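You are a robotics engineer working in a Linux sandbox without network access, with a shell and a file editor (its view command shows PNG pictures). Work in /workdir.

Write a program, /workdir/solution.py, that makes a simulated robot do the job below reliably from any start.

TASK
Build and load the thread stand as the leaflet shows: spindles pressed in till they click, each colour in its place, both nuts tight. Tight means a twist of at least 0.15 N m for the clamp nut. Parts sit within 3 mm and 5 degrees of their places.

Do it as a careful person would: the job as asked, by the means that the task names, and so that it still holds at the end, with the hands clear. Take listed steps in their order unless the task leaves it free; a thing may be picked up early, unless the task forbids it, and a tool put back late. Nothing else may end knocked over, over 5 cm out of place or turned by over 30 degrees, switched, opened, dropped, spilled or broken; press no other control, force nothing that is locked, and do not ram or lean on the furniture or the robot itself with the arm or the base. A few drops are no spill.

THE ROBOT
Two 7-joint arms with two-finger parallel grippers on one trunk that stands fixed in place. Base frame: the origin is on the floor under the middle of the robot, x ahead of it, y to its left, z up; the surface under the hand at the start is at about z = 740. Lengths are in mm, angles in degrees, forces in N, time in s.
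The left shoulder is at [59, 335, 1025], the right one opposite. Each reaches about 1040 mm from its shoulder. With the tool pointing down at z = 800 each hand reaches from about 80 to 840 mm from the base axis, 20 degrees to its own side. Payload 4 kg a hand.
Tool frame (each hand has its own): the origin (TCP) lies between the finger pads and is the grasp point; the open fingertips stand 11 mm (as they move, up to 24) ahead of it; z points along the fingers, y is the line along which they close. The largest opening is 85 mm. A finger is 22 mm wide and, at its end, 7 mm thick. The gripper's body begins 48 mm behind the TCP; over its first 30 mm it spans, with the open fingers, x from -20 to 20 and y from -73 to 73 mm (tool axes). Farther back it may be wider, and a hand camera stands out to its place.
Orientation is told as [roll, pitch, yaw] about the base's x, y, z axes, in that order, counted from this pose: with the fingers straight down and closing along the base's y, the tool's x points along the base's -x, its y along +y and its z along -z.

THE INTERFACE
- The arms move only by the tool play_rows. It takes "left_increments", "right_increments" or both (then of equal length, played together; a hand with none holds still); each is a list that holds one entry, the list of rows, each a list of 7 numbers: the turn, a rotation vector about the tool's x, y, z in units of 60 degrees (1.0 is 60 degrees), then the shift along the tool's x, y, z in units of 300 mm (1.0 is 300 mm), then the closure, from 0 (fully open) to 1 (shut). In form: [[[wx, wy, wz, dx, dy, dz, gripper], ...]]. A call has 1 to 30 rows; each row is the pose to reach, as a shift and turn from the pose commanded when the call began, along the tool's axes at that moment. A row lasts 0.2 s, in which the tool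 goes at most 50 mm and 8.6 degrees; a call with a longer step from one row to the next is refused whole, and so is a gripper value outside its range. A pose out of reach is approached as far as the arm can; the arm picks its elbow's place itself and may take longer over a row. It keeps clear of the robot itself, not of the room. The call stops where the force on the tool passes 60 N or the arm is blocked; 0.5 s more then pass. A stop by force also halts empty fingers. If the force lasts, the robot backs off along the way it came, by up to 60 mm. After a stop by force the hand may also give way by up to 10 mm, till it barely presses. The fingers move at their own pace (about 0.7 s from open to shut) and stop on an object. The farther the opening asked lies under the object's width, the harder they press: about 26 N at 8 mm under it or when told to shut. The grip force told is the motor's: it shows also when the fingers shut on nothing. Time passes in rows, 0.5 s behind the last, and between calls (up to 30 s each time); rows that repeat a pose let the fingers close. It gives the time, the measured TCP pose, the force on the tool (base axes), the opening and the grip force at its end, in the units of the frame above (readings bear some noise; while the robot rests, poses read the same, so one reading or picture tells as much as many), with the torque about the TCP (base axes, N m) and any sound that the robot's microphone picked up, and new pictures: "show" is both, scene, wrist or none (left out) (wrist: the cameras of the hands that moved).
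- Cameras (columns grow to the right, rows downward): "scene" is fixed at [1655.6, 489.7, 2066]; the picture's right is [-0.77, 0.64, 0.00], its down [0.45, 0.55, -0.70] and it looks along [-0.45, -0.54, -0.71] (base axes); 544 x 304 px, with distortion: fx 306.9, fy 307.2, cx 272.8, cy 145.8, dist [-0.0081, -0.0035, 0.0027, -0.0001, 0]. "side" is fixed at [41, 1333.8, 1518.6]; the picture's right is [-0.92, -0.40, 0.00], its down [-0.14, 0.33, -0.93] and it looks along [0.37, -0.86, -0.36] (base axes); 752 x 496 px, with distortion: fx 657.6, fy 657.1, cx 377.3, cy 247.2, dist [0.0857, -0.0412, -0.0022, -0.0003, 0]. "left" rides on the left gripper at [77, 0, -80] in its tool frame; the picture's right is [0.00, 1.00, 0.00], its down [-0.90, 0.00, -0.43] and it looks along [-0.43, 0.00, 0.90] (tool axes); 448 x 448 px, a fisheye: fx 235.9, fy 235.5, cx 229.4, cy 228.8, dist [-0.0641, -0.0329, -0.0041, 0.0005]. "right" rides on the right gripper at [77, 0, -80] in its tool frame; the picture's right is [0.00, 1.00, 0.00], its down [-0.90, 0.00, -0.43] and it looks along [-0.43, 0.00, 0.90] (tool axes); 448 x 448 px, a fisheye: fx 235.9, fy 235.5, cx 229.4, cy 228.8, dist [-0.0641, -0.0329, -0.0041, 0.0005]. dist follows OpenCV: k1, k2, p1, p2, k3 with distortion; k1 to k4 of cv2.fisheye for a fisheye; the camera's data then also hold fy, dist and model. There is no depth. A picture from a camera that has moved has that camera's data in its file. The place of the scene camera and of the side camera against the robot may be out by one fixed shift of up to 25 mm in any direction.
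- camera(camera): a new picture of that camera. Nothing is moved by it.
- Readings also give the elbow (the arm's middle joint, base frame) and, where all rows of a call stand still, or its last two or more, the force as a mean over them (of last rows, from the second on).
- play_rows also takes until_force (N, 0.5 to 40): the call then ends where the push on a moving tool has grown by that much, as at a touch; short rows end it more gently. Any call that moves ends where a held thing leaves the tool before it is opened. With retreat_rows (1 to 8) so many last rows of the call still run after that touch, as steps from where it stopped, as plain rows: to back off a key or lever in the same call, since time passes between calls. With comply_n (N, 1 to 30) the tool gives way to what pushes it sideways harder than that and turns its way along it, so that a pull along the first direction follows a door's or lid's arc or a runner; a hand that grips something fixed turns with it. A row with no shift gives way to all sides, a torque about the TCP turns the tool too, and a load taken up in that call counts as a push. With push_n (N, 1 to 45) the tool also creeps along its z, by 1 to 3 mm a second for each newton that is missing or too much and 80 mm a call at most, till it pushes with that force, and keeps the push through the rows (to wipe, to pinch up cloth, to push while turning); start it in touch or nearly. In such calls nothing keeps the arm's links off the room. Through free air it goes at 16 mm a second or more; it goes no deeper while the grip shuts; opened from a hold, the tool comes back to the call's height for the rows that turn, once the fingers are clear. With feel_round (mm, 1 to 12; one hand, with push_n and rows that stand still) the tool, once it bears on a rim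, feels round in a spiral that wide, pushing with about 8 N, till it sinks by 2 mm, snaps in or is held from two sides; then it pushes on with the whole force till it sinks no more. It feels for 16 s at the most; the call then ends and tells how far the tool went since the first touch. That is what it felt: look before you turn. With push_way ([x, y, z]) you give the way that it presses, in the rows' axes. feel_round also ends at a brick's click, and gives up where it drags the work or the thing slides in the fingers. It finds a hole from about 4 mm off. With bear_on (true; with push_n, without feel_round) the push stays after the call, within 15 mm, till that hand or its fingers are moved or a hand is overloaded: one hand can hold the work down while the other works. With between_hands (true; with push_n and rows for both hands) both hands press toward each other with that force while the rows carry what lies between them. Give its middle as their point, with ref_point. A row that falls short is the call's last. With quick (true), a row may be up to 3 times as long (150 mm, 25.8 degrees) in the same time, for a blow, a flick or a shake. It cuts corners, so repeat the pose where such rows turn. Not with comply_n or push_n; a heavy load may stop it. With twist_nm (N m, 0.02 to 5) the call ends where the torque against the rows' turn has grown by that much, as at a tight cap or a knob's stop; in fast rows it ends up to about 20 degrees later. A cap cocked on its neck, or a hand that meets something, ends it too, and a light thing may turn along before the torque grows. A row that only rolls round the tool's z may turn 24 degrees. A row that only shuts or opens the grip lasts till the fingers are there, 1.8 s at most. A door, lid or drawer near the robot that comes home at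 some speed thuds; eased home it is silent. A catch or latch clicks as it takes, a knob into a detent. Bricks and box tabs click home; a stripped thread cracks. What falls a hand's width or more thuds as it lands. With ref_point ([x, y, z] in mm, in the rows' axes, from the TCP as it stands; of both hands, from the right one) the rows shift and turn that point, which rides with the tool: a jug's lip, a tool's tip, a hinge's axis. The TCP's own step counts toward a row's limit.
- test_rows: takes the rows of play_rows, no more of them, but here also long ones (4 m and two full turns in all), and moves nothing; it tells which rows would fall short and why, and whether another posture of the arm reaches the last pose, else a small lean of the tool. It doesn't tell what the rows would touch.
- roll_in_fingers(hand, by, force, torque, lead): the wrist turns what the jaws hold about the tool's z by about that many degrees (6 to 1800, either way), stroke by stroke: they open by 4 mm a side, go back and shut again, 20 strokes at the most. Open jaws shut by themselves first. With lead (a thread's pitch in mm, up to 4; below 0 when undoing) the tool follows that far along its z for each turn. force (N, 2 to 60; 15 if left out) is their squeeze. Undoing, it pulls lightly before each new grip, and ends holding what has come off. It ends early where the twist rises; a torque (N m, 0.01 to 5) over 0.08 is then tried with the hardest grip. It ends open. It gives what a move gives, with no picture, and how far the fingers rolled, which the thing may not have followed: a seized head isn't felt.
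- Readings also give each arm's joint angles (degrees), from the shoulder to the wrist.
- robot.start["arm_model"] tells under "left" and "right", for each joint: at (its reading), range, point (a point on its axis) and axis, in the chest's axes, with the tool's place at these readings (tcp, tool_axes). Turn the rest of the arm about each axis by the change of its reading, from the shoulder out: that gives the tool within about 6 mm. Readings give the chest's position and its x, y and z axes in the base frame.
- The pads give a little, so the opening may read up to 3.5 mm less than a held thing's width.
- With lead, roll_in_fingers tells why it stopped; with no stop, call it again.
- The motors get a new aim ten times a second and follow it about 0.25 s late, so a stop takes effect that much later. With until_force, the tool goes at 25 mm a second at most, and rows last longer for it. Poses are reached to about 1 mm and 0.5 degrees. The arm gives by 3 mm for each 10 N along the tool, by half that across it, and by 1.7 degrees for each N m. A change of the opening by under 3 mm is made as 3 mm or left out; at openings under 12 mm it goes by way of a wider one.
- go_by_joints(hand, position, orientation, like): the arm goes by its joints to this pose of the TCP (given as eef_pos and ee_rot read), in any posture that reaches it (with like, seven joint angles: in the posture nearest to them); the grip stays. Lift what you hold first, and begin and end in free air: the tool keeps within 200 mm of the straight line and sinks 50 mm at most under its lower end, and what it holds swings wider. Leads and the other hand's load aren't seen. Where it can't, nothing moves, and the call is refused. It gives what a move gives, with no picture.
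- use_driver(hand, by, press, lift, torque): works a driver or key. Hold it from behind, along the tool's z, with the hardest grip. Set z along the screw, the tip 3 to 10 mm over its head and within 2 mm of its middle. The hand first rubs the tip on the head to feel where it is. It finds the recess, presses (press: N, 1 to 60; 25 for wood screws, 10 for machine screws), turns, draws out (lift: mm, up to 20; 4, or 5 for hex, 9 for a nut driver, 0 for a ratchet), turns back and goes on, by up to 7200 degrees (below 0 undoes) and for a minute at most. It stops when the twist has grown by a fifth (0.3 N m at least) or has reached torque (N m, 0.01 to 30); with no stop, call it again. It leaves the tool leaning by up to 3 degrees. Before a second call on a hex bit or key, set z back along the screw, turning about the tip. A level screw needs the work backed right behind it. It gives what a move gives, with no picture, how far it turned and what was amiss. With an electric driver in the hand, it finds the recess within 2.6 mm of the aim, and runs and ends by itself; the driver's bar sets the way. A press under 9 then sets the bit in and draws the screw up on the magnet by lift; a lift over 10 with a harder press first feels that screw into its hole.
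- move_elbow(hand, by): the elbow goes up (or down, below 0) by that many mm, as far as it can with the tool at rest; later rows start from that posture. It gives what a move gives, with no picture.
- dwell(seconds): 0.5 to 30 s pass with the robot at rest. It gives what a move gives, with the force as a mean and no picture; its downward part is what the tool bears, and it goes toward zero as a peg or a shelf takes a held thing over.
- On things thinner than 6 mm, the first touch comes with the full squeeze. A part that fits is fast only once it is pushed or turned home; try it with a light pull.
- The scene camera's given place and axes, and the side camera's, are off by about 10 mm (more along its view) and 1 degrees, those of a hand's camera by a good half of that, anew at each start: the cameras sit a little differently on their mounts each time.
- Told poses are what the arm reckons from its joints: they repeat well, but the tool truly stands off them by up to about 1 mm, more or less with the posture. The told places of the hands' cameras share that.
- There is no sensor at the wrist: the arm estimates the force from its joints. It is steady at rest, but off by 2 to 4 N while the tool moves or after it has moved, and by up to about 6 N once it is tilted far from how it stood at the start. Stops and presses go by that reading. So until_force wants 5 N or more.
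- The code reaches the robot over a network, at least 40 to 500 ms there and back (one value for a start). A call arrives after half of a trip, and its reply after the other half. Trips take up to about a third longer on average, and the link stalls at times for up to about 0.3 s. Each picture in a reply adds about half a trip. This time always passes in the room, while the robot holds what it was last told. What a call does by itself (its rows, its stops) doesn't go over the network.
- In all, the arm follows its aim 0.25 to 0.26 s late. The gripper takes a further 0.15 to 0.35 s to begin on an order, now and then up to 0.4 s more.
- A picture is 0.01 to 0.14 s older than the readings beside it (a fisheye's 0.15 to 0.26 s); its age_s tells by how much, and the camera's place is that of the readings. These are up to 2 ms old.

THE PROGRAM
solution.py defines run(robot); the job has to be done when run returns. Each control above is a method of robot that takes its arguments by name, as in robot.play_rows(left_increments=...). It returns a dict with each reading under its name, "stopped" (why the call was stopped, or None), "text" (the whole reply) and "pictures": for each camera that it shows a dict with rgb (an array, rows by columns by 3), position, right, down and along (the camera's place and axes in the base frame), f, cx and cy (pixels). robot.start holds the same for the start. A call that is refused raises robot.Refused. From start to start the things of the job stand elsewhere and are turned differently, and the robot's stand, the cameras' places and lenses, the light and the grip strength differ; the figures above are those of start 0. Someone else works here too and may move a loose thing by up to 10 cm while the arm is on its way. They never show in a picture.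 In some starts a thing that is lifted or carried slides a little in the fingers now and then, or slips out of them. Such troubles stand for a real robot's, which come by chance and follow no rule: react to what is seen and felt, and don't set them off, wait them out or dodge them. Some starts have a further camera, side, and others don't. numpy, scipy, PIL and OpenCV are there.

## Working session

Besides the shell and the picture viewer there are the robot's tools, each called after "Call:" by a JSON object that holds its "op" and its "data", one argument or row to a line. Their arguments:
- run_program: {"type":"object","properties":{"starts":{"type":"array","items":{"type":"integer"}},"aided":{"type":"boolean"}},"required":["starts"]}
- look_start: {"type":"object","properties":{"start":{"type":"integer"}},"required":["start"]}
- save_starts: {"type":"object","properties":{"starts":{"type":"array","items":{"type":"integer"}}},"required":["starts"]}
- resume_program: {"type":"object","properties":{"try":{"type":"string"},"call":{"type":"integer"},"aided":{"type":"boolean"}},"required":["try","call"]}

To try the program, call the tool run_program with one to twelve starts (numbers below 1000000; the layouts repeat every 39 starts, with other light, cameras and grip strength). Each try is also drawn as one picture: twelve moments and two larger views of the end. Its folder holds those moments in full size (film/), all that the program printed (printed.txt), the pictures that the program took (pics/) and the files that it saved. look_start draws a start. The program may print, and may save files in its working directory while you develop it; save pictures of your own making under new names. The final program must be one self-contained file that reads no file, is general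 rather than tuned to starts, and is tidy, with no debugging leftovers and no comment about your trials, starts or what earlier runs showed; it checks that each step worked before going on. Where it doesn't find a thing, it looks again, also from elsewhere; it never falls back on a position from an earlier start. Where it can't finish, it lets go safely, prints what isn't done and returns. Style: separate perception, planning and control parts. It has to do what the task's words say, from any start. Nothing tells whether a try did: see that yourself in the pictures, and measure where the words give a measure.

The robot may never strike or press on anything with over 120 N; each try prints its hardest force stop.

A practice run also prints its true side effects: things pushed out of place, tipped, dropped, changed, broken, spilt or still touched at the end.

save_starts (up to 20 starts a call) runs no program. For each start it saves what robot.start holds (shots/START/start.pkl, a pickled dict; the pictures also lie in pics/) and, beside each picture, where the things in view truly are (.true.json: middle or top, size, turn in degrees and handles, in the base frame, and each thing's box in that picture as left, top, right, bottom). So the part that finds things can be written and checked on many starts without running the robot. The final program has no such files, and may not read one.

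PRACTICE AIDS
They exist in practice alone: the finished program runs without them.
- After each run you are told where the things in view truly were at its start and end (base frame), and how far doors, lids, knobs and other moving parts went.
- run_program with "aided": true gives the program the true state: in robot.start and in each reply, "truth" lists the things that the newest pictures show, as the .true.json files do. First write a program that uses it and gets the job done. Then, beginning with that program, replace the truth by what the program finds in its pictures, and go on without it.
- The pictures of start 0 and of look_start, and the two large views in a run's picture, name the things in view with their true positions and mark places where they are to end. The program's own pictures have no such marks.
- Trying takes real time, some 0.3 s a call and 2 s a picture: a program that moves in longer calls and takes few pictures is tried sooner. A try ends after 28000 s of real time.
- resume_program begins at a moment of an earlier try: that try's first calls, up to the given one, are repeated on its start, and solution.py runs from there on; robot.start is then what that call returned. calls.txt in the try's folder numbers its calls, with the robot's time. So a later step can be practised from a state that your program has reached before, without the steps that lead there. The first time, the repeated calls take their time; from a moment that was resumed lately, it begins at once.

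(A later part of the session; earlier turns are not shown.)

```bash
cd /workdir && cat src/d_grasp.py
```

```text
BACK_OFF, HOVER, STEEPEST = 35.0, 35.0, 72.0
# Ever tighter ways to work: the room between each open finger and the thing, a scale for the side margins, a cost.
TIGHTNESS = ((7.0, 2.4, 0.0), (7.0, 1.6, 0.6), (7.0, 1.0, 1.5), (4.5, 1.0, 3.0), (3.0, 0.4, 7.0))


@lru_cache(maxsize=None)
def holds_on(kind, grip):
    """Tool poses in a kind's frame, by lean and offset, and their costs: infinite where the pads bear badly."""
    tip, line = fingertip(grip.width), np.outer(spread(*grip.span, 0.5), UP)
    skin = apply(inverse(grip.frame), kind.skin)
    wide = np.abs(skin[:, 1]) > grip.width / 2 + 1.2
    on_pad = grid(spread(-21, 21, 3), (0,), tip - spread(-8, 26, 2))
    poses, costs = [], []
    for lean in spread(-150, 150, 10):
        pose = shifted(turn(Y, 180 + lean), line.mean(0))
        x, _, z = (apply(inverse(pose), line) + on_pad[:, None]).T
        bearing = ramp(np.minimum.reduce([PAD_WIDTH / 2 - np.abs(x), tip - z, z - tip + PAD_LENGTH]), 0, 4)
        share = bearing.sum(0) / min(len(line), 40)
        aside = np.abs((bearing * x).sum(0)) / (bearing.sum(0) + 0.1)
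        points = apply(inverse(pose), skin) + on_pad[:, None]
        fouls = (np.abs(points[:, wide, 0]) < PAD_WIDTH / 2 + 2.5) & (points[:, wide, 2] < tip + 2.5)
        fouls = fouls.any(1) | (points[..., 2] < -30).any(1) | (share < 0.42)
        poses.append(grip.frame @ shifted(np.tile(pose, (len(on_pad), 1, 1)), -on_pad @ pose[:3, :3].T))
        costs.append(np.where(fouls, np.inf, grip.cost + 3 * np.maximum(1.2 - share, 0) + aside / 5))
    return np.array(poses), np.array(costs)


def is_axial(holds):
    """Whether the tool's z lies on the held thing's axis."""
    return (holds[..., 2, 2] < -0.999) & (norm(holds[..., :2, 3]) < 1.4)


def awkwardness(tools):
    """A cost for leaning the tool, and more so for fingers that do not close on the level."""
    lean = angle_between(tools[..., :3, 2], -UP)
    return np.where(lean < STEEPEST, (lean / 45) ** 2 + 3 * np.abs(tools[..., 2, 1]), np.inf)


def backed_off(tool, by=BACK_OFF):
    return tool @ pose_of(-by * UP)


def room_to_work(terrain, tool, width, opening, aside):
    """How much lower the tool could be and still come in open, close on a width, open again and leave."""
    way_in = np.array([backed_off(tool, by) for by in spread(0, BACK_OFF, 18)])
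    return min(terrain.room(way_in, hand_shape(opening), aside).min(),
               terrain.room(tool[None], hand_shape(width), aside)[0])


def hover_over(model, tool, terrain):
    """Where the hand, wide open, has a good look at the place where it grips."""
    hover = shifted(backed_off(tool), HOVER * UP)
    lack = max(0.0, -terrain.room(hover[None], hand_shape(FULL_GAP), aside=1.5)[0])
    return model.within_reach([shifted(hover, lack * UP)])[0]


@dataclass
class Stop:
    """One end of a move: the thing's pose there, and how wide the fingers may open."""
    pose: np.ndarray
    opening: float


@dataclass
class Move:
    """A thing carried by one hand. The hold is the tool's pose in the thing's frame."""
    thing: Thing
    hand: str
    grip: Grip
    hold: np.ndarray
    start: Stop
    end: Stop
    cost: float = 0.0
    rest: np.ndarray = None         # where it comes to rest if it is only set down
    slide: float = 28.0             # room that is kept under it, as it may slide in the fingers

    @property
    def shape(self):
        return (*hand_shape(self.grip.width), (apply(inverse(self.hold), self.thing.kind.skin), 4.0, self.slide))

    def lack_of_room(self, stop, terrain):
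        return max(0.0, -room_to_work(terrain, stop.pose @ self.hold, self.grip.width, stop.opening, aside=0.4))

    def rise(self, model, terrain):
        """How far above its end the carrying stops: with the room for sliding, as far as the arm reaches."""
        tool = self.end.pose @ self.hold
        full = max(0.0, -terrain.room(tool[None], self.shape[-1:])[0]) + 6
        rises = np.outer(spread(full, max(full - self.slide + 2, 6), 7), UP)
        return rises[np.isfinite(model.solve(np.array([shifted(tool, rise) for rise in rises]))[1]).argmax()]

    def adapt(self, terrain):
        """Aims anew at the thing, which has been seen again. Returns whether the move still suits it."""
        aim = self.start.pose @ self.hold
        self.start.pose = self.thing.like(self.start.pose)
        change, lack = inverse(aim) @ self.start.pose @ self.hold, self.lack_of_room(self.start, terrain)
        self.hold = shifted(self.hold, lack * self.start.pose[2, :3])
        return lack < 3 and norm(change[:3, 3]) < 12 and norm(turn_vector(change)) < 10

    def close_at(self, tool):
        """Notes where the fingers truly closed; they centre the thing between them."""
        self.hold = self.hold @ pose_of(apply(inverse(self.start.pose @ self.hold), tool[:3, 3]) * (1, 0, 1))


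class Reach:
    """What it costs each hand to have a thing in its fingers: by hand, site, twin, lean and offset."""

    def __init__(self, planner, width, stances, holds, is_open):
        self.terrain, self.width, self.stances = planner.terrain, width, stances
        self.tools = stances[:, :, None, None] @ holds
        costs = np.where(is_open, awkwardness(self.tools), np.inf)
        is_open, (room, aside, _) = np.isfinite(costs), TIGHTNESS[-1]
        clears = self.terrain.room(self.tools[is_open], hand_shape(width + 2 * room, coarse=True), aside) > 0
        costs[is_open] += np.where(clears, 0, np.inf)
        is_open = np.isfinite(costs).any(-1)
        self.costs, tools = np.array([costs] * len(HANDS)), self.tools[is_open][:, 0]
        for model, costs in zip(planner.models, self.costs):
            lifted = shifted(tools, (2 * planner.kind.caught + 12) * UP)
            effort = model.solve(tools, then=[lifted, model.within_reach(shifted(backed_off(tools), HOVER * UP))])[1]
            costs[is_open] += (effort + planner.whim(len(effort)))[:, None]
        self.least, self.openings = self.costs.min(2), {}

    def best(self, hand, site, lean, offset):
        """The stop at the cheapest twin, if that has had its close check. Otherwise it gets that now."""
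        site = min(site, len(self.stances) - 1)
        twin = self.costs[hand, site, :, lean, offset].argmin()
        entry, extra = (site, twin, lean, offset), np.inf
        if entry in self.openings:
            return Stop(self.stances[site, twin], self.openings[entry])
        for room, aside, cost in TIGHTNESS:
            if room_to_work(self.terrain, self.tools[entry], self.width, self.width + 2 * room, aside) > 0:
                self.openings[entry], extra = self.width + 2 * room, cost
                break
        self.costs[(slice(None), *entry)] += extra
        self.least[:, site] = self.costs[:, site].min(1)
        return None


class Leg:
    """The ways to carry a thing in one grip between two sets of stances, each by site and twin."""
    OFFSETS = 6

    def __init__(self, planner, grip, starts, ends, axial=False, hold=None):
        self.thing, self.grip = planner.thing, grip
        holds, costs = holds_on(self.thing.kind, grip) if hold is None else (hold[None, None], np.zeros((1, 1)))
        ranks = np.where(is_axial(holds) | (not axial), costs, np.inf)
        for stances in (starts, ends):
            samples, is_open = stances[::-(-len(stances) // 8)].reshape(-1, 1, 4, 4), np.isfinite(ranks)
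            ranks[is_open] += self._fingertip_costs(planner.terrain, samples @ holds[is_open]).min(0)
        chosen = np.arange(len(holds))[:, None], np.argsort(ranks, axis=1)[:, :self.OFFSETS]
        self.holds, self.costs = holds[chosen], costs[chosen] + planner.hand_costs[:, None, None, None]
        self.ends = [Reach(planner, grip.width, stances, self.holds, np.isfinite(ranks[chosen]))
                     for stances in (starts, ends)]

    def _fingertip_costs(self, terrain, tools):
        """A quick guess at the cost of each tool pose, from the room at its fingertips alone."""
        leaning, costs = awkwardness(tools), np.full(tools.shape[:-2], np.inf)
        is_open = np.isfinite(leaning)
        for room, aside, cost in TIGHTNESS[::-2]:
            inner, outer = self.grip.width / 2, self.grip.width / 2 + room + 7.5
            tips = grid((-PAD_WIDTH / 2, PAD_WIDTH / 2), (-outer, -inner, inner, outer), [fingertip(self.grip.width)])
            is_open[is_open] = terrain.room(tools[is_open], [(tips, *FINGER_MARGINS)], aside) > 0
            costs[is_open] = leaning[is_open] + cost
        return costs

    def totals(self):
        """The costs by hand, site, lean and offset."""
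        return self.ends[0].least + self.ends[1].least + self.costs

    def move(self, site):
        """The cheapest move for a site, or None if that was still to be checked."""
        totals = self.totals()[:, site]
        hand, lean, offset = np.unravel_index(totals.argmin(), totals.shape)
        stops = [reach.best(hand, site, lean, offset) for reach in self.ends]
        return Move(self.thing, HANDS[hand], self.grip, self.holds[lean, offset], *stops) if all(stops) else None


def cheapest(moves):
    return min(filter(None, moves), key=lambda move: move.cost, default=None)


class Planner:
    """Finds how one thing gets to its place, or to a free spot on the mat."""
    DETOUR = 3.0

    def __init__(self, thing, terrain, models, hand_costs, setbacks=0):
        self.thing, self.kind, self.terrain, self.models = thing, thing.kind, terrain, models
        self.hand_costs = np.array(hand_costs)
        self.setbacks, self.random = setbacks, np.random.default_rng(setbacks)
        level = axis_pose(thing.pose[:3, 3], thing.pose[:3, 2])
        self.starts = (thing.like(level) @ self.kind.symmetries)[None]

    def whim(self, count):
        """Costs by chance, so that another way is tried after setbacks."""
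        return 0.7 * self.setbacks * self.random.random(count)

    def direct(self, place):
        """The move that takes the thing straight to its place, or None."""
        return self._first_of([self._last_leg(self.starts, place)])

    def by_detour(self, place, limit):
        """A move that sets the thing down where it is easier to take on, for a cost under the limit, or None."""
        best = None
        for ends, rests, costs in self._sites(place[:3, 3]):
            is_halfway = self.kind.reversible and rests[0, 0, 2, 2] < 0.5
            onward = [] if is_halfway else [self._last_leg(rests, place)]
            costs = costs + self.DETOUR + 12 * is_halfway
            for grip in self.kind.grips:
                if limit > costs.min() + grip.cost + 3:
                    best = self._first_of([Leg(self, grip, self.starts, ends), *onward], costs, rests, limit) or best
                    limit = best.cost if best else limit
        return best

    def aside(self, shunned):
        """A move that sets the thing down far from the shunned points, or None."""
        return cheapest(self._first_of([Leg(self, self.kind.grips[0], self.starts, ends)], costs, rests)
                        for ends, rests, costs in self._sites(self.thing.middle, shunned))

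    def as_held(self, move):
        """A move that sets the thing down in the hold that it has in another move, or None."""
        return cheapest(self._first_of([Leg(self, move.grip, ends, ends, hold=move.hold)], costs, rests)
                        for ends, rests, costs in self._sites(move.end.pose[:3, 3]))

    def _last_leg(self, starts, place):
        ends = place @ self.kind.symmetries[:len(self.kind.symmetries) // (1 + self.kind.reversible)]
        return Leg(self, self.kind.grips[0], starts, ends[None], axial=self.kind is NUT)

    @staticmethod
    def _first_of(legs, costs=0.0, rests=None, limit=np.inf):
        """The first leg's move for the site at which the legs together cost least, or None."""
        while True:
            totals = costs + sum(leg.totals().min((0, 2, 3)) for leg in legs)
            site = totals.argmin()
            if totals[site] >= limit:
                return None
            moves = [leg.move(site) for leg in legs]
            if all(moves):
                return replace(moves[0], cost=totals[site], rest=None if rests is None else rests[site, 0])

    def _sites(self, near, shunned=()):
        """For each way to set the thing down: by site and twin where it is let go and where it rests, and costs."""
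        both_ways = np.array([np.eye(4), turn(UP, 180)])
        for let_go, rest in self.kind.set_down:
            reach = norm(apply(resting(self.kind, rest, 0), self.kind.vertices)[:, :2]).max()
            spots = self._free_spots(reach + 8, near, shunned)
            sites = [(spot, azimuth) for spot in spots for azimuth in range(0, 360, 20)]
            if sites:
                ends, rests = (np.array([shifted(resting(self.kind, tilt, azimuth), spot) @ both_ways
                                         for spot, azimuth in sites]) for tilt in (let_go, rest))
                far = np.array([norm(spot - self.thing.middle) + norm(spot - near) for spot, _ in sites])
                yield shifted(ends, UP), rests, far / 1000 + (let_go - rest) / 40

    def _free_spots(self, reach, near, shunned, count=10):
        """Spots on the mat, well apart, that are free within reach and have the most room around that."""
        spots = near * (1, 1, 0) + grid(spread(-300, 300, 13), spread(-600, 600, 15), (MAT_TOP,))
        is_free = np.abs(self.terrain.height(spots, reach) - MAT_TOP) < 1.5
        for offset in (reach + 25) * circle(8):
            is_free &= self.terrain.height(spots + offset) > MAT_TOP - 1.5
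        for point in shunned:
            is_free &= norm((spots - point)[:, :2]) > 200
        room = -sum(np.sqrt(np.abs(self.terrain.height(spots, reach + more) - MAT_TOP)) for more in (20, 45, 80)) / 8
        upright = shifted(np.tile(pose_of(rotation=TOOL_DOWN), (len(spots), 1, 1)), spots + 30 * UP)
        is_free &= np.any([model.excess(upright) < -30 for model in self.models], axis=0)
        merit, chosen = np.where(is_free, room - norm(spots - near) / 200, -np.inf), []
        while len(chosen) < count and np.isfinite(merit.max()):
            chosen.append(spots[merit.argmax()])
            merit[norm(spots - chosen[-1]) < 85] = -np.inf
        return chosen


class Tactics:
    """Chooses the moves for one step from what the scene knows, and other ones after setbacks."""
    EASY, EASY_DETOUR, TOO_TIGHT = 8.0, 11.0, 16.0

    def __init__(self, scene, models):
        self.scene, self.models = scene, models
        self.setbacks = []      # the hand that was at work at each

    def _planner(self, thing, hand_costs, without=()):
        terrain = Terrain(self.scene.solids(thing, *without))
        return Planner(thing, terrain, self.models, hand_costs, len(self.setbacks))

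    def _best(self, things, place, hand_costs, without=()):
        best = cheapest(self._planner(thing, hand_costs, without).direct(place) for thing in things)
        for thing in things:
            if best is None or best.cost > (self.EASY if best.rest is None else self.EASY_DETOUR):
                best = self._planner(thing, hand_costs, without).by_detour(place, best.cost if best else np.inf) or best
        return best

    def _crowding(self, thing):
        """The loose parts that are nearer to a thing than they are high, the worst first."""
        def room(other):
            return norm((other.middle - thing.middle)[:2]) - 2 * (other.middle[2] - MAT_TOP)

        return sorted((other for other in self.scene.loose if other is not thing and room(other) < 25), key=room)

    def next_move(self, things, place, busy_hand):
        """The move that brings one of the things nearer to a place, or that makes room for it; None if there is none."""
        hand_costs = [0.5 * (hand != busy_hand) + self.setbacks[1:].count(hand) for hand in HANDS]
        things = [thing for thing in things if self.scene.is_on_base(thing)] or things
        best = self._best(things, place, hand_costs)
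        cost, thing = (best.cost, best.thing) if best else (np.inf, things[0])
        crowding = self._crowding(thing)
        if crowding and cost > self.TOO_TIGHT + len(self.setbacks):
            eased = self._best([thing], place, hand_costs, without=crowding)
            if eased and eased.cost < cost - 4:
                return self._planner(crowding[0], hand_costs).aside([thing.middle, self.scene.base[:3, 3]]) or best
        return best

    def way_to_drop_off(self, move):
        """How the hand gets rid of what it holds in a move: on a free spot, or else where it came from."""
        way = self._planner(move.thing, [0 if hand == move.hand else np.inf for hand in HANDS]).as_held(move)
        return replace(way or replace(move, end=move.start, rest=move.start.pose), slide=55.0)
```

```bash
cd /workdir && cat src/a_geometry.py src/b_hand.py src/b_kit.py
```

```text
"""Builds and loads the thread stand in the order of its leaflet.

Lengths are in mm, angles in degrees, forces in N. A pose is a 4 x 4 matrix, in the robot's base
frame unless its name says otherwise. The file has five parts: geometry, the kit, perception,
planning and control.
"""
import re
from dataclasses import dataclass, field, replace
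from functools import cached_property, lru_cache

import cv2
import numpy as np
from scipy import ndimage
from scipy.linalg import block_diag
from scipy.optimize import least_squares
from scipy.spatial.transform import Rotation

# ======================================================================================
# Geometry
# ======================================================================================

X, Y, UP = np.eye(3)
TOOL_DOWN = np.diag([-1.0, 1.0, -1.0])
HANDS = ("left", "right")


def dot(a, b):
    return np.einsum("...i,...i->...", a, b)


def cross(a, b):
    return a[..., [1, 2, 0]] * b[..., [2, 0, 1]] - a[..., [2, 0, 1]] * b[..., [1, 2, 0]]


def norm(v):
    return np.sqrt(dot(v, v))


def unit(v):
    v = np.asarray(v, float)
    return v / (norm(v)[..., None] + 1e-12)


def angle_between(a, b):
    return np.degrees(np.arccos(np.clip(dot(unit(a), unit(b)), -1, 1)))


def angle_about(axis, a, b):
    """The signed turn about an axis that takes direction a to direction b."""
    across = dot(a, b) - dot(a, axis) * dot(b, axis)
    return np.degrees(np.arctan2(dot(axis, cross(a, b)), across))


def direction(azimuth, tilt=90.0):
    """The unit vector that leans by tilt from the vertical toward the azimuth."""
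    a, t = np.radians(azimuth), np.radians(tilt)
    return np.array([np.cos(a) * np.sin(t), np.sin(a) * np.sin(t), np.cos(t)])


def pose_of(position=(0, 0, 0), rotation=np.eye(3)):
    pose = np.eye(4)
    pose[:3, :3], pose[:3, 3] = rotation, position
    return pose


def turn(axis, degrees=1.0):
    return pose_of(rotation=cv2.Rodrigues(np.radians(axis) * degrees)[0])


def turn_about(point, axis, degrees):
    pose = turn(axis, degrees)
    return shifted(pose, point - pose[:3, :3] @ point)


def turn_vector(rotation):
    return Rotation.from_matrix(rotation[:3, :3]).as_rotvec(degrees=True)


def inverse(pose):
    return np.linalg.inv(pose)


def shifted(pose, by):
    moved = np.array(pose, float)
    moved[..., :3, 3] += by
    return moved


def nudged(pose, change):
    """The pose after a shift (change[:3]) and a turn (change[3:6]) in its own axes."""
    return pose @ shifted(turn(change[3:6]), change[:3])


def apply(pose, points):
    return np.asarray(points, float) @ pose[:3, :3].T + pose[:3, 3]


def axis_pose(origin, axis):
    """A pose with z along the axis and y level."""
    axis = unit(axis)
    y = unit(cross(UP, axis)) if abs(axis[2]) < 0.9999 else unit(cross(axis, X))
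    return pose_of(origin, np.stack([cross(y, axis), y, axis], axis=1))


def blend(start, end, share):
    step = turn(turn_vector(inverse(start) @ end), share)
    return shifted(start @ step, share * (end[:3, 3] - start[:3, 3]))


def grid(*axes):
    return np.stack(np.meshgrid(*axes, indexing="ij"), axis=-1).reshape(-1, len(axes)).astype(float)


def spread(low, high, spacing):
    """Evenly spaced values from low to high, at most that far apart."""
    return np.linspace(low, high, int(np.ceil(abs(high - low) / spacing)) + 1)


def ramp(value, none, full):
    """Rises from 0 to 1 as the value goes from none to full."""
    return np.clip((value - none) / (full - none), 0, 1)


def circle(count):
    angles = 2 * np.pi * np.arange(count) / count
    return np.stack([np.cos(angles), np.sin(angles), 0 * angles], axis=1)


@dataclass
class Solid:
    """A box, or a round body about its own z, given by its middle and its half sizes.

    A round body has a radius at either end; rays meet it as if both were the greater one.
    """
    pose: np.ndarray
    half: np.ndarray
    radii: tuple = ()

    def moved(self, pose):
        return Solid(pose @ self.pose, self.half, self.radii)

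    def corners(self):
        return apply(self.pose, grid((-1, 1), (-1, 1), (-1, 1)) * self.half)

    def vertices(self):
        if not self.radii:
            return self.corners()
        rings = [radius * circle(32) + end * self.half[2] * UP for radius, end in zip(self.radii, (-1, 1))]
        return apply(self.pose, np.vstack(rings))

    def skin(self, spacing):
        """Points all over the surface."""
        x, y, z = (spread(-half, half, spacing) for half in self.half)
        if self.radii:
            rings = list(zip(np.linspace(*self.radii, len(z)), z))
            rings += [(r, h) for rim, h in (rings[0], rings[-1]) for r in spread(0, rim, spacing)[:-1]]
            points = np.vstack([r * circle(int(6.3 * r / spacing) + 1) + h * UP for r, h in rings])
        else:
            points = grid(x, y, z)
            points = points[np.isclose(np.abs(points), self.half).any(1)]
        return apply(self.pose, points)

    def entry(self, origins, ways, grow=0.0):
        """After how many of its ways each ray meets the solid; infinite where it misses."""
        start = (origins - self.pose[:3, 3]) @ self.pose[:3, :3]
        way = ways @ self.pose[:3, :3] + 1e-7
        half = self.half + grow
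        one, other = (-half - start) / way, (half - start) / way
        enter, leave = np.minimum(one, other).max(-1), np.maximum(one, other).min(-1)
        if self.radii:
            start, way = start[..., :2], way[..., :2]
            nearest = -dot(start, way) / dot(way, way)
            room = (half[0] ** 2 - dot(start, start)) / dot(way, way) + nearest ** 2
            chord = np.sqrt(np.maximum(room, 0))
            enter, leave = np.maximum(enter, nearest - chord), np.minimum(leave, nearest + chord)
        return np.where((enter < leave) & (leave > 0), enter, np.inf)


def box(x, y, z):
    """A box between the given bounds on each axis."""
    bounds = np.array([x, y, z], float)
    return Solid(pose_of(bounds.mean(1)), np.ptp(bounds, axis=1) / 2)


def cylinder(radius, z, x=0.0, y=0.0, top_radius=None):
    radii = (radius, radius if top_radius is None else top_radius)
    return Solid(pose_of((x, y, np.mean(z))), np.array([max(radii), max(radii), np.ptp(z) / 2]), radii)


def beam(start, end, width, thickness):
    """A box from one point to another in the y-z plane, so wide along x."""
    along = unit(np.subtract(end, start))
    pose = pose_of(np.add(start, end) / 2, np.stack([X, cross(along, X), along], axis=1))
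    return Solid(pose, np.array([width, thickness, norm(np.subtract(end, start))]) / 2)


def near_line(solids, start, end, reach):
    """Those of the solids that may come within reach of the line from start to end."""
    middles = np.reshape([solid.pose[:3, 3] for solid in solids], (-1, 3)) - start
    along = np.clip(middles @ unit(end - start), 0, norm(end - start))
    apart = norm(middles - np.outer(along, unit(end - start)))
    return [solid for solid, distance in zip(solids, apart) if distance < reach + np.linalg.norm(solid.half)]


def height_under(solids, points):
    """The height at which something that sinks from each of the points first meets one of the solids."""
    return points[..., 2] - np.min([solid.entry(points, -UP) for solid in solids], axis=0)


def hidden(solids, eye, points, grow=0.0):
    """Which of the points lie behind one of the solids, seen from the eye."""
    ways, covered = points - eye, np.zeros(points.shape[:-1], bool)
    for solid in solids:
        covered |= solid.entry(eye, ways, grow) < 1
    return covered


# ======================================================================================
# The hand and the kit
# ======================================================================================

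FULL_GAP = 85.0
PAD_WIDTH, PAD_LENGTH = 22.0, 37.5
FINGER_MARGINS = (2.5, 1.8)
LENS_IN_TOOL = np.array([77.0, 0.0, -80.0])
PALM = box((-20, 20), (-32, 32), (-110, -48))
HAND_BODY = [PALM, box((-20, 20), (-73, 73), (-98, -72)), cylinder(43, (-250, -92)),
             box((66, 99), (-22, 22), (-118, -84)), box((30, 90), (-20, 20), (-150, -105)),
             box((-52, -25), (-25, 25), (-123, -87)), box((0, 86), (-48, 48), (-174, -143)),
             cylinder(62, (-370, -250))]


def fingertip(gap):
    """How far the fingertips stand ahead of the TCP at an opening."""
    return np.sqrt(57.15 ** 2 - (gap / 2 - 4.9) ** 2) - 32.6


def both_sides(solids):
    return solids + [solid.moved(turn(UP, 180)) for solid in solids]


def finger_ends(gap):
    y, tip = gap / 2, fingertip(gap)
    return both_sides([box((-PAD_WIDTH / 2, PAD_WIDTH / 2), (y, y + 7.5), (tip - PAD_LENGTH, tip)),
                       beam((0, y + 7, tip - 7), (0, y + 10, tip - 44), 18, 9)])


def finger_links(gap):
    y, tip = gap / 2, fingertip(gap)
    return both_sides([beam((0, y + 10, tip - 42), (0, y + 26, tip - 50), 24, 13),
                       beam((0, y + 23, tip - 43), (0, 67, -86), 28, 14),
                       beam((0, y + 8, tip - 37), (0, 13, -88), 39, 13)])


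def skin_of(solids, spacing):
    return np.vstack([solid.skin(spacing) for solid in solids])


@lru_cache(maxsize=None)
def hand_shape(gap, coarse=False):
    """Points on the hand, in groups with the room that each wants beside it and under it."""
    wide = 5 if coarse else 1
    return ((skin_of(finger_ends(gap), 4.5 * wide), *FINGER_MARGINS),
            (skin_of(finger_links(gap), 9 * wide), 5.0, 3.0),
            (skin_of(HAND_BODY[:-1], 16 * wide), 10.0, 7.0),
            (skin_of(HAND_BODY[-1:], 28 * wide), 20.0, 15.0))


TABLE, MAT_TOP, BASE_TOP = 740.0, 752.0, 770.0
LOOSE_TOP, POST_TOP = 830.0, 940.0      # no loose part and no post reaches higher
TINTS = {"red": (0.55, 0.23, 0.22), "yellow": (0.47, 0.40, 0.13), "blue": (0.23, 0.29, 0.48),
         "green": (0.27, 0.46, 0.27), "purple": (0.34, 0.24, 0.42), "teal": (0.19, 0.41, 0.40)}
LOOKS = [*TINTS, "dark", "pale"]


@dataclass(eq=False)
class Grip:
    """A way to hold a kind: the pads close along the y of a frame and bear on a stretch of its z."""
    width: float
    span: tuple
    frame: np.ndarray = field(default_factory=pose_of)
    cost: float = 0.0


@dataclass(eq=False)
class Kind:
    """What a kind of thing is like. Its own z points up when it is in its place."""
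    name: str
    look: str
    solids: list
    openings: list = ()             # flat solids that show dark from the side of their z
    faces: list = ()                # other flat solids whose edges show from the side of their z
    extras: list = ()               # solids that take up room but are no part of its outline
    tilts: tuple = (0,)             # the leans in which it rests on a level face
    propped: tuple = ()             # the leans in which it rests across an edge
    plugged: float = 0.0            # up to which height of its own it goes into a hole
    caught: float = 0.0             # up to which height above its place it is surely on its pin or in its hole
    proud: float = 0.0              # how high above its place it rests before it is screwed down
    twins: int = 0                  # how many turns about its z look alike; 0 for a round thing
    reversible: bool = False        # whether it is the same upside down
    grips: tuple = ()               # those without a cost will do for fitting it, the others only for shifting it
    set_down: tuple = ((0, 0),)     # pairs of a lean in which it may be let go and the one in which it then rests

    @cached_property
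    def vertices(self):
        return np.vstack([solid.vertices() for solid in self.solids])

    @cached_property
    def middle(self):
        return (self.vertices.min(0) + self.vertices.max(0)) / 2

    @cached_property
    def size(self):
        return norm(np.ptp(self.vertices, axis=0))

    @property
    def is_long(self):
        return self.size > 100

    @cached_property
    def skin(self):
        return skin_of([*self.solids, *self.extras], 5.0)

    @cached_property
    def symmetries(self):
        """The motions, in its own frame, after which it looks the same."""
        turns = [turn(UP, angle) for angle in np.arange(0, 360, 360 / (self.twins or 36))]
        flips = [turn_about(self.middle, Y, angle) for angle in (0, 180)[:1 + self.reversible]]
        return np.array([flip @ spin for flip in flips for spin in turns])


@dataclass(eq=False)
class Thing:
    kind: Kind
    pose: np.ndarray
    support: float = 0.0            # the share of its outline that the pictures bear out
    views: list = ()                # the pictures that show it where it is

    @property
    def solids(self):
        return [solid.moved(self.pose) for solid in (*self.kind.solids, *self.kind.extras)]

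    @property
    def middle(self):
        return apply(self.pose, self.kind.middle)

    @property
    def tilt(self):
        return angle_between(self.pose[:3, 2], UP)

    def is_at(self, other):
        return other.kind is self.kind and norm(other.middle - self.middle) < 15

    def like(self, pose):
        """Of the poses that look the same as its own, the one that is turned most like the given one."""
        twins = self.pose @ self.kind.symmetries
        twin = twins[np.argmax((twins[:, :3, :3] * pose[:3, :3]).sum((1, 2)))]
        return twin if self.kind.twins else twin @ turn(UP, angle_about(twin[:3, 2], twin[:3, 1], pose[:3, 1]))


def opening(radius, z, x=0.0, y=0.0, facing=1):
    return cylinder(radius, (0, 0)).moved(shifted(turn(X, 90 - 90 * facing), (x, y, z)))


def cone(colour):
    solids = [cylinder(22.2, (0, 3)), cylinder(21.4, (3, 55), top_radius=18.3),
              cylinder(18.3, (55, 63), top_radius=12), cylinder(10.8, (63, 68))]
    return Kind(f"{colour} cone", "pale" if colour == "white" else colour, solids,
                [opening(7, 68), opening(7, 0, facing=-1)], tilts=(0, 94, 180), propped=(70, 115), caught=22,
                grips=CONE_GRIPS, set_down=((0, 0), (94, 94)))


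def ring(name, look, radius, bore, **fit):
    return Kind(name, look, [cylinder(radius, (0, 12))], [opening(bore, 12), opening(bore, 0, facing=-1)],
                tilts=(0, 90), propped=(42,), reversible=True, set_down=((0, 0), (20, 0), (35, 0), (90, 90)),
                grips=[Grip(2 * radius, (0, 12)), Grip(12, (0, radius), shifted(ALONG_AXIS, 6 * UP), cost=3)], **fit)


# Places on the base, as the leaflet shows them: x toward its back row, y toward hole 1.
HOLES = grid((40, -40), (72, 0, -72), (0,))
THREADS = ("red", "yellow", "blue", "green", "white", "purple")
SOCKETS = grid((0,), (128, -128), (-14,))
SEAT = np.array([-58.0, -128.0, -6.0])
FLANGE, SHOULDER, BAR_THICKNESS = 4.0, 150.0, 8.0

ALONG_AXIS = turn(X, 90)
CONE_GRIPS = [Grip(38.5, (30, 55))]
CONES = [cone(colour) for colour in THREADS]
BOBBIN = ring("bobbin", "pale", 10.4, 3.3, caught=6)
NUT = ring("nut", "dark", 13.0, 3.2, caught=8.5, proud=5.5)
SPINDLE = Kind("spindle", "dark",
               [cylinder(3.85, (-10.6, 0)), cylinder(16.8, (0, FLANGE)), cylinder(6.45, (FLANGE, 39)),
                cylinder(6.45, (39, 48), top_radius=3.8)],
               tilts=(0, 39, 106), propped=(86, 121), caught=6, set_down=((39, 39), (106, 106)),
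               grips=[Grip(12.9, (FLANGE, 39)), Grip(34, (0, FLANGE), cost=3),
                      Grip(FLANGE, (9, 17), shifted(ALONG_AXIS, FLANGE / 2 * UP), cost=4)])
POST_FACE = box((-7, 7), (0, SHOULDER), (7, 7)).moved(turn(X, 90))
POST = Kind("post", "pale", [box((-7, 7), (-7, 7), (0, SHOULDER)), cylinder(3, (SHOULDER, 169))],
            faces=[POST_FACE.moved(turn(UP, angle)) for angle in (0, 90, 180, 270)],
            tilts=(0, 90), plugged=29, caught=14, twins=4, set_down=((0, 0), (90, 90)),
            grips=[Grip(14, (100, SHOULDER)), Grip(14, (50, 100), cost=3), Grip(14, (0, 50), cost=5)])
BAR = Kind("guide bar", "teal", [box((-142, 142), (-11, 11), (0, BAR_THICKNESS))],
           both_sides([opening(4, BAR_THICKNESS, x=128)]), [box((-142, 142), (-11, 11), (BAR_THICKNESS,) * 2)],
           extras=[box((x - 6.5, x + 6.5), (-46, 46), (2, BAR_THICKNESS)) for x in (-72, 0, 72)],
           caught=9, twins=2, grips=[Grip(22, (0, BAR_THICKNESS), pose_of(36 * X))])
BASE = Kind("base", "teal",
            [box((-75, 75), (-110, 110), (-14, 0)), *both_sides([box((-22, 22), (112, 144), (-14, 15))])],
            [opening(4, 0, x, y) for x, y, _ in HOLES] + both_sides([box((-7.3, 7.3), (120.7, 135.3), (15, 15))]),
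            extras=[box((-75, 75), (-145, 145), (-18, -14)), cylinder(14, (-14, SEAT[2]), *SEAT[:2]),
                    cylinder(2.5, (SEAT[2], SEAT[2] + 13), *SEAT[:2])], twins=2)

# The base is of one piece with its mat and the mat's fixtures. These are given in the base's own frame.
MAT = box((-214.5, 309.5), (-430, 430), (-30, -18))
UNDER_BAR = box((-210, -100), (-142, 142), (-19, -18))
RACK = box((-103, 5), (-352.5, -177.5), (-18, -4.5))
HOLDER = box((45, 85), (-330, -210), (-18, 8))
BAR_RESTS = [box((-168, -138), (y - 5, y + 5), (-18, -8)) for y in (-100, 100)]
LEAFLET = [beam((0, foot, -17), (0, 280, 245), 424, 4).moved(shifted(turn(UP, -90), 215 * Y)) for foot in (129, 330)]
FIXTURES = [*BASE.solids, *BASE.extras, MAT, RACK, HOLDER, *BAR_RESTS, *LEAFLET]
STORES = [(POST, pose_of((65, -230, -18))), (POST, pose_of((65, -310, -18))),
          (BAR, shifted(turn(UP, 90), (-153, 0, -8)))]


@dataclass
class Step:
    """One part to be fitted, and its pose on the base."""
    name: str
    kind: Kind
    place: np.ndarray


SIDES = list(zip(HANDS, SOCKETS))
STEPS = [*(Step(f"spindle {number}", SPINDLE, pose_of(hole)) for number, hole in enumerate(HOLES, 1)),
         Step("the bobbin", BOBBIN, pose_of(SEAT)),
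         *(Step(f"the {kind.name}", kind, pose_of(hole + FLANGE * UP)) for kind, hole in zip(CONES, HOLES)),
         *(Step(f"the {side} post", POST, pose_of(socket)) for side, socket in SIDES),
         Step("the guide bar", BAR, shifted(turn(UP, 90), SOCKETS.mean(0) + SHOULDER * UP)),
         *(Step(f"the {side} nut", NUT, pose_of(socket + (SHOULDER + BAR_THICKNESS) * UP)) for side, socket in SIDES)]
```

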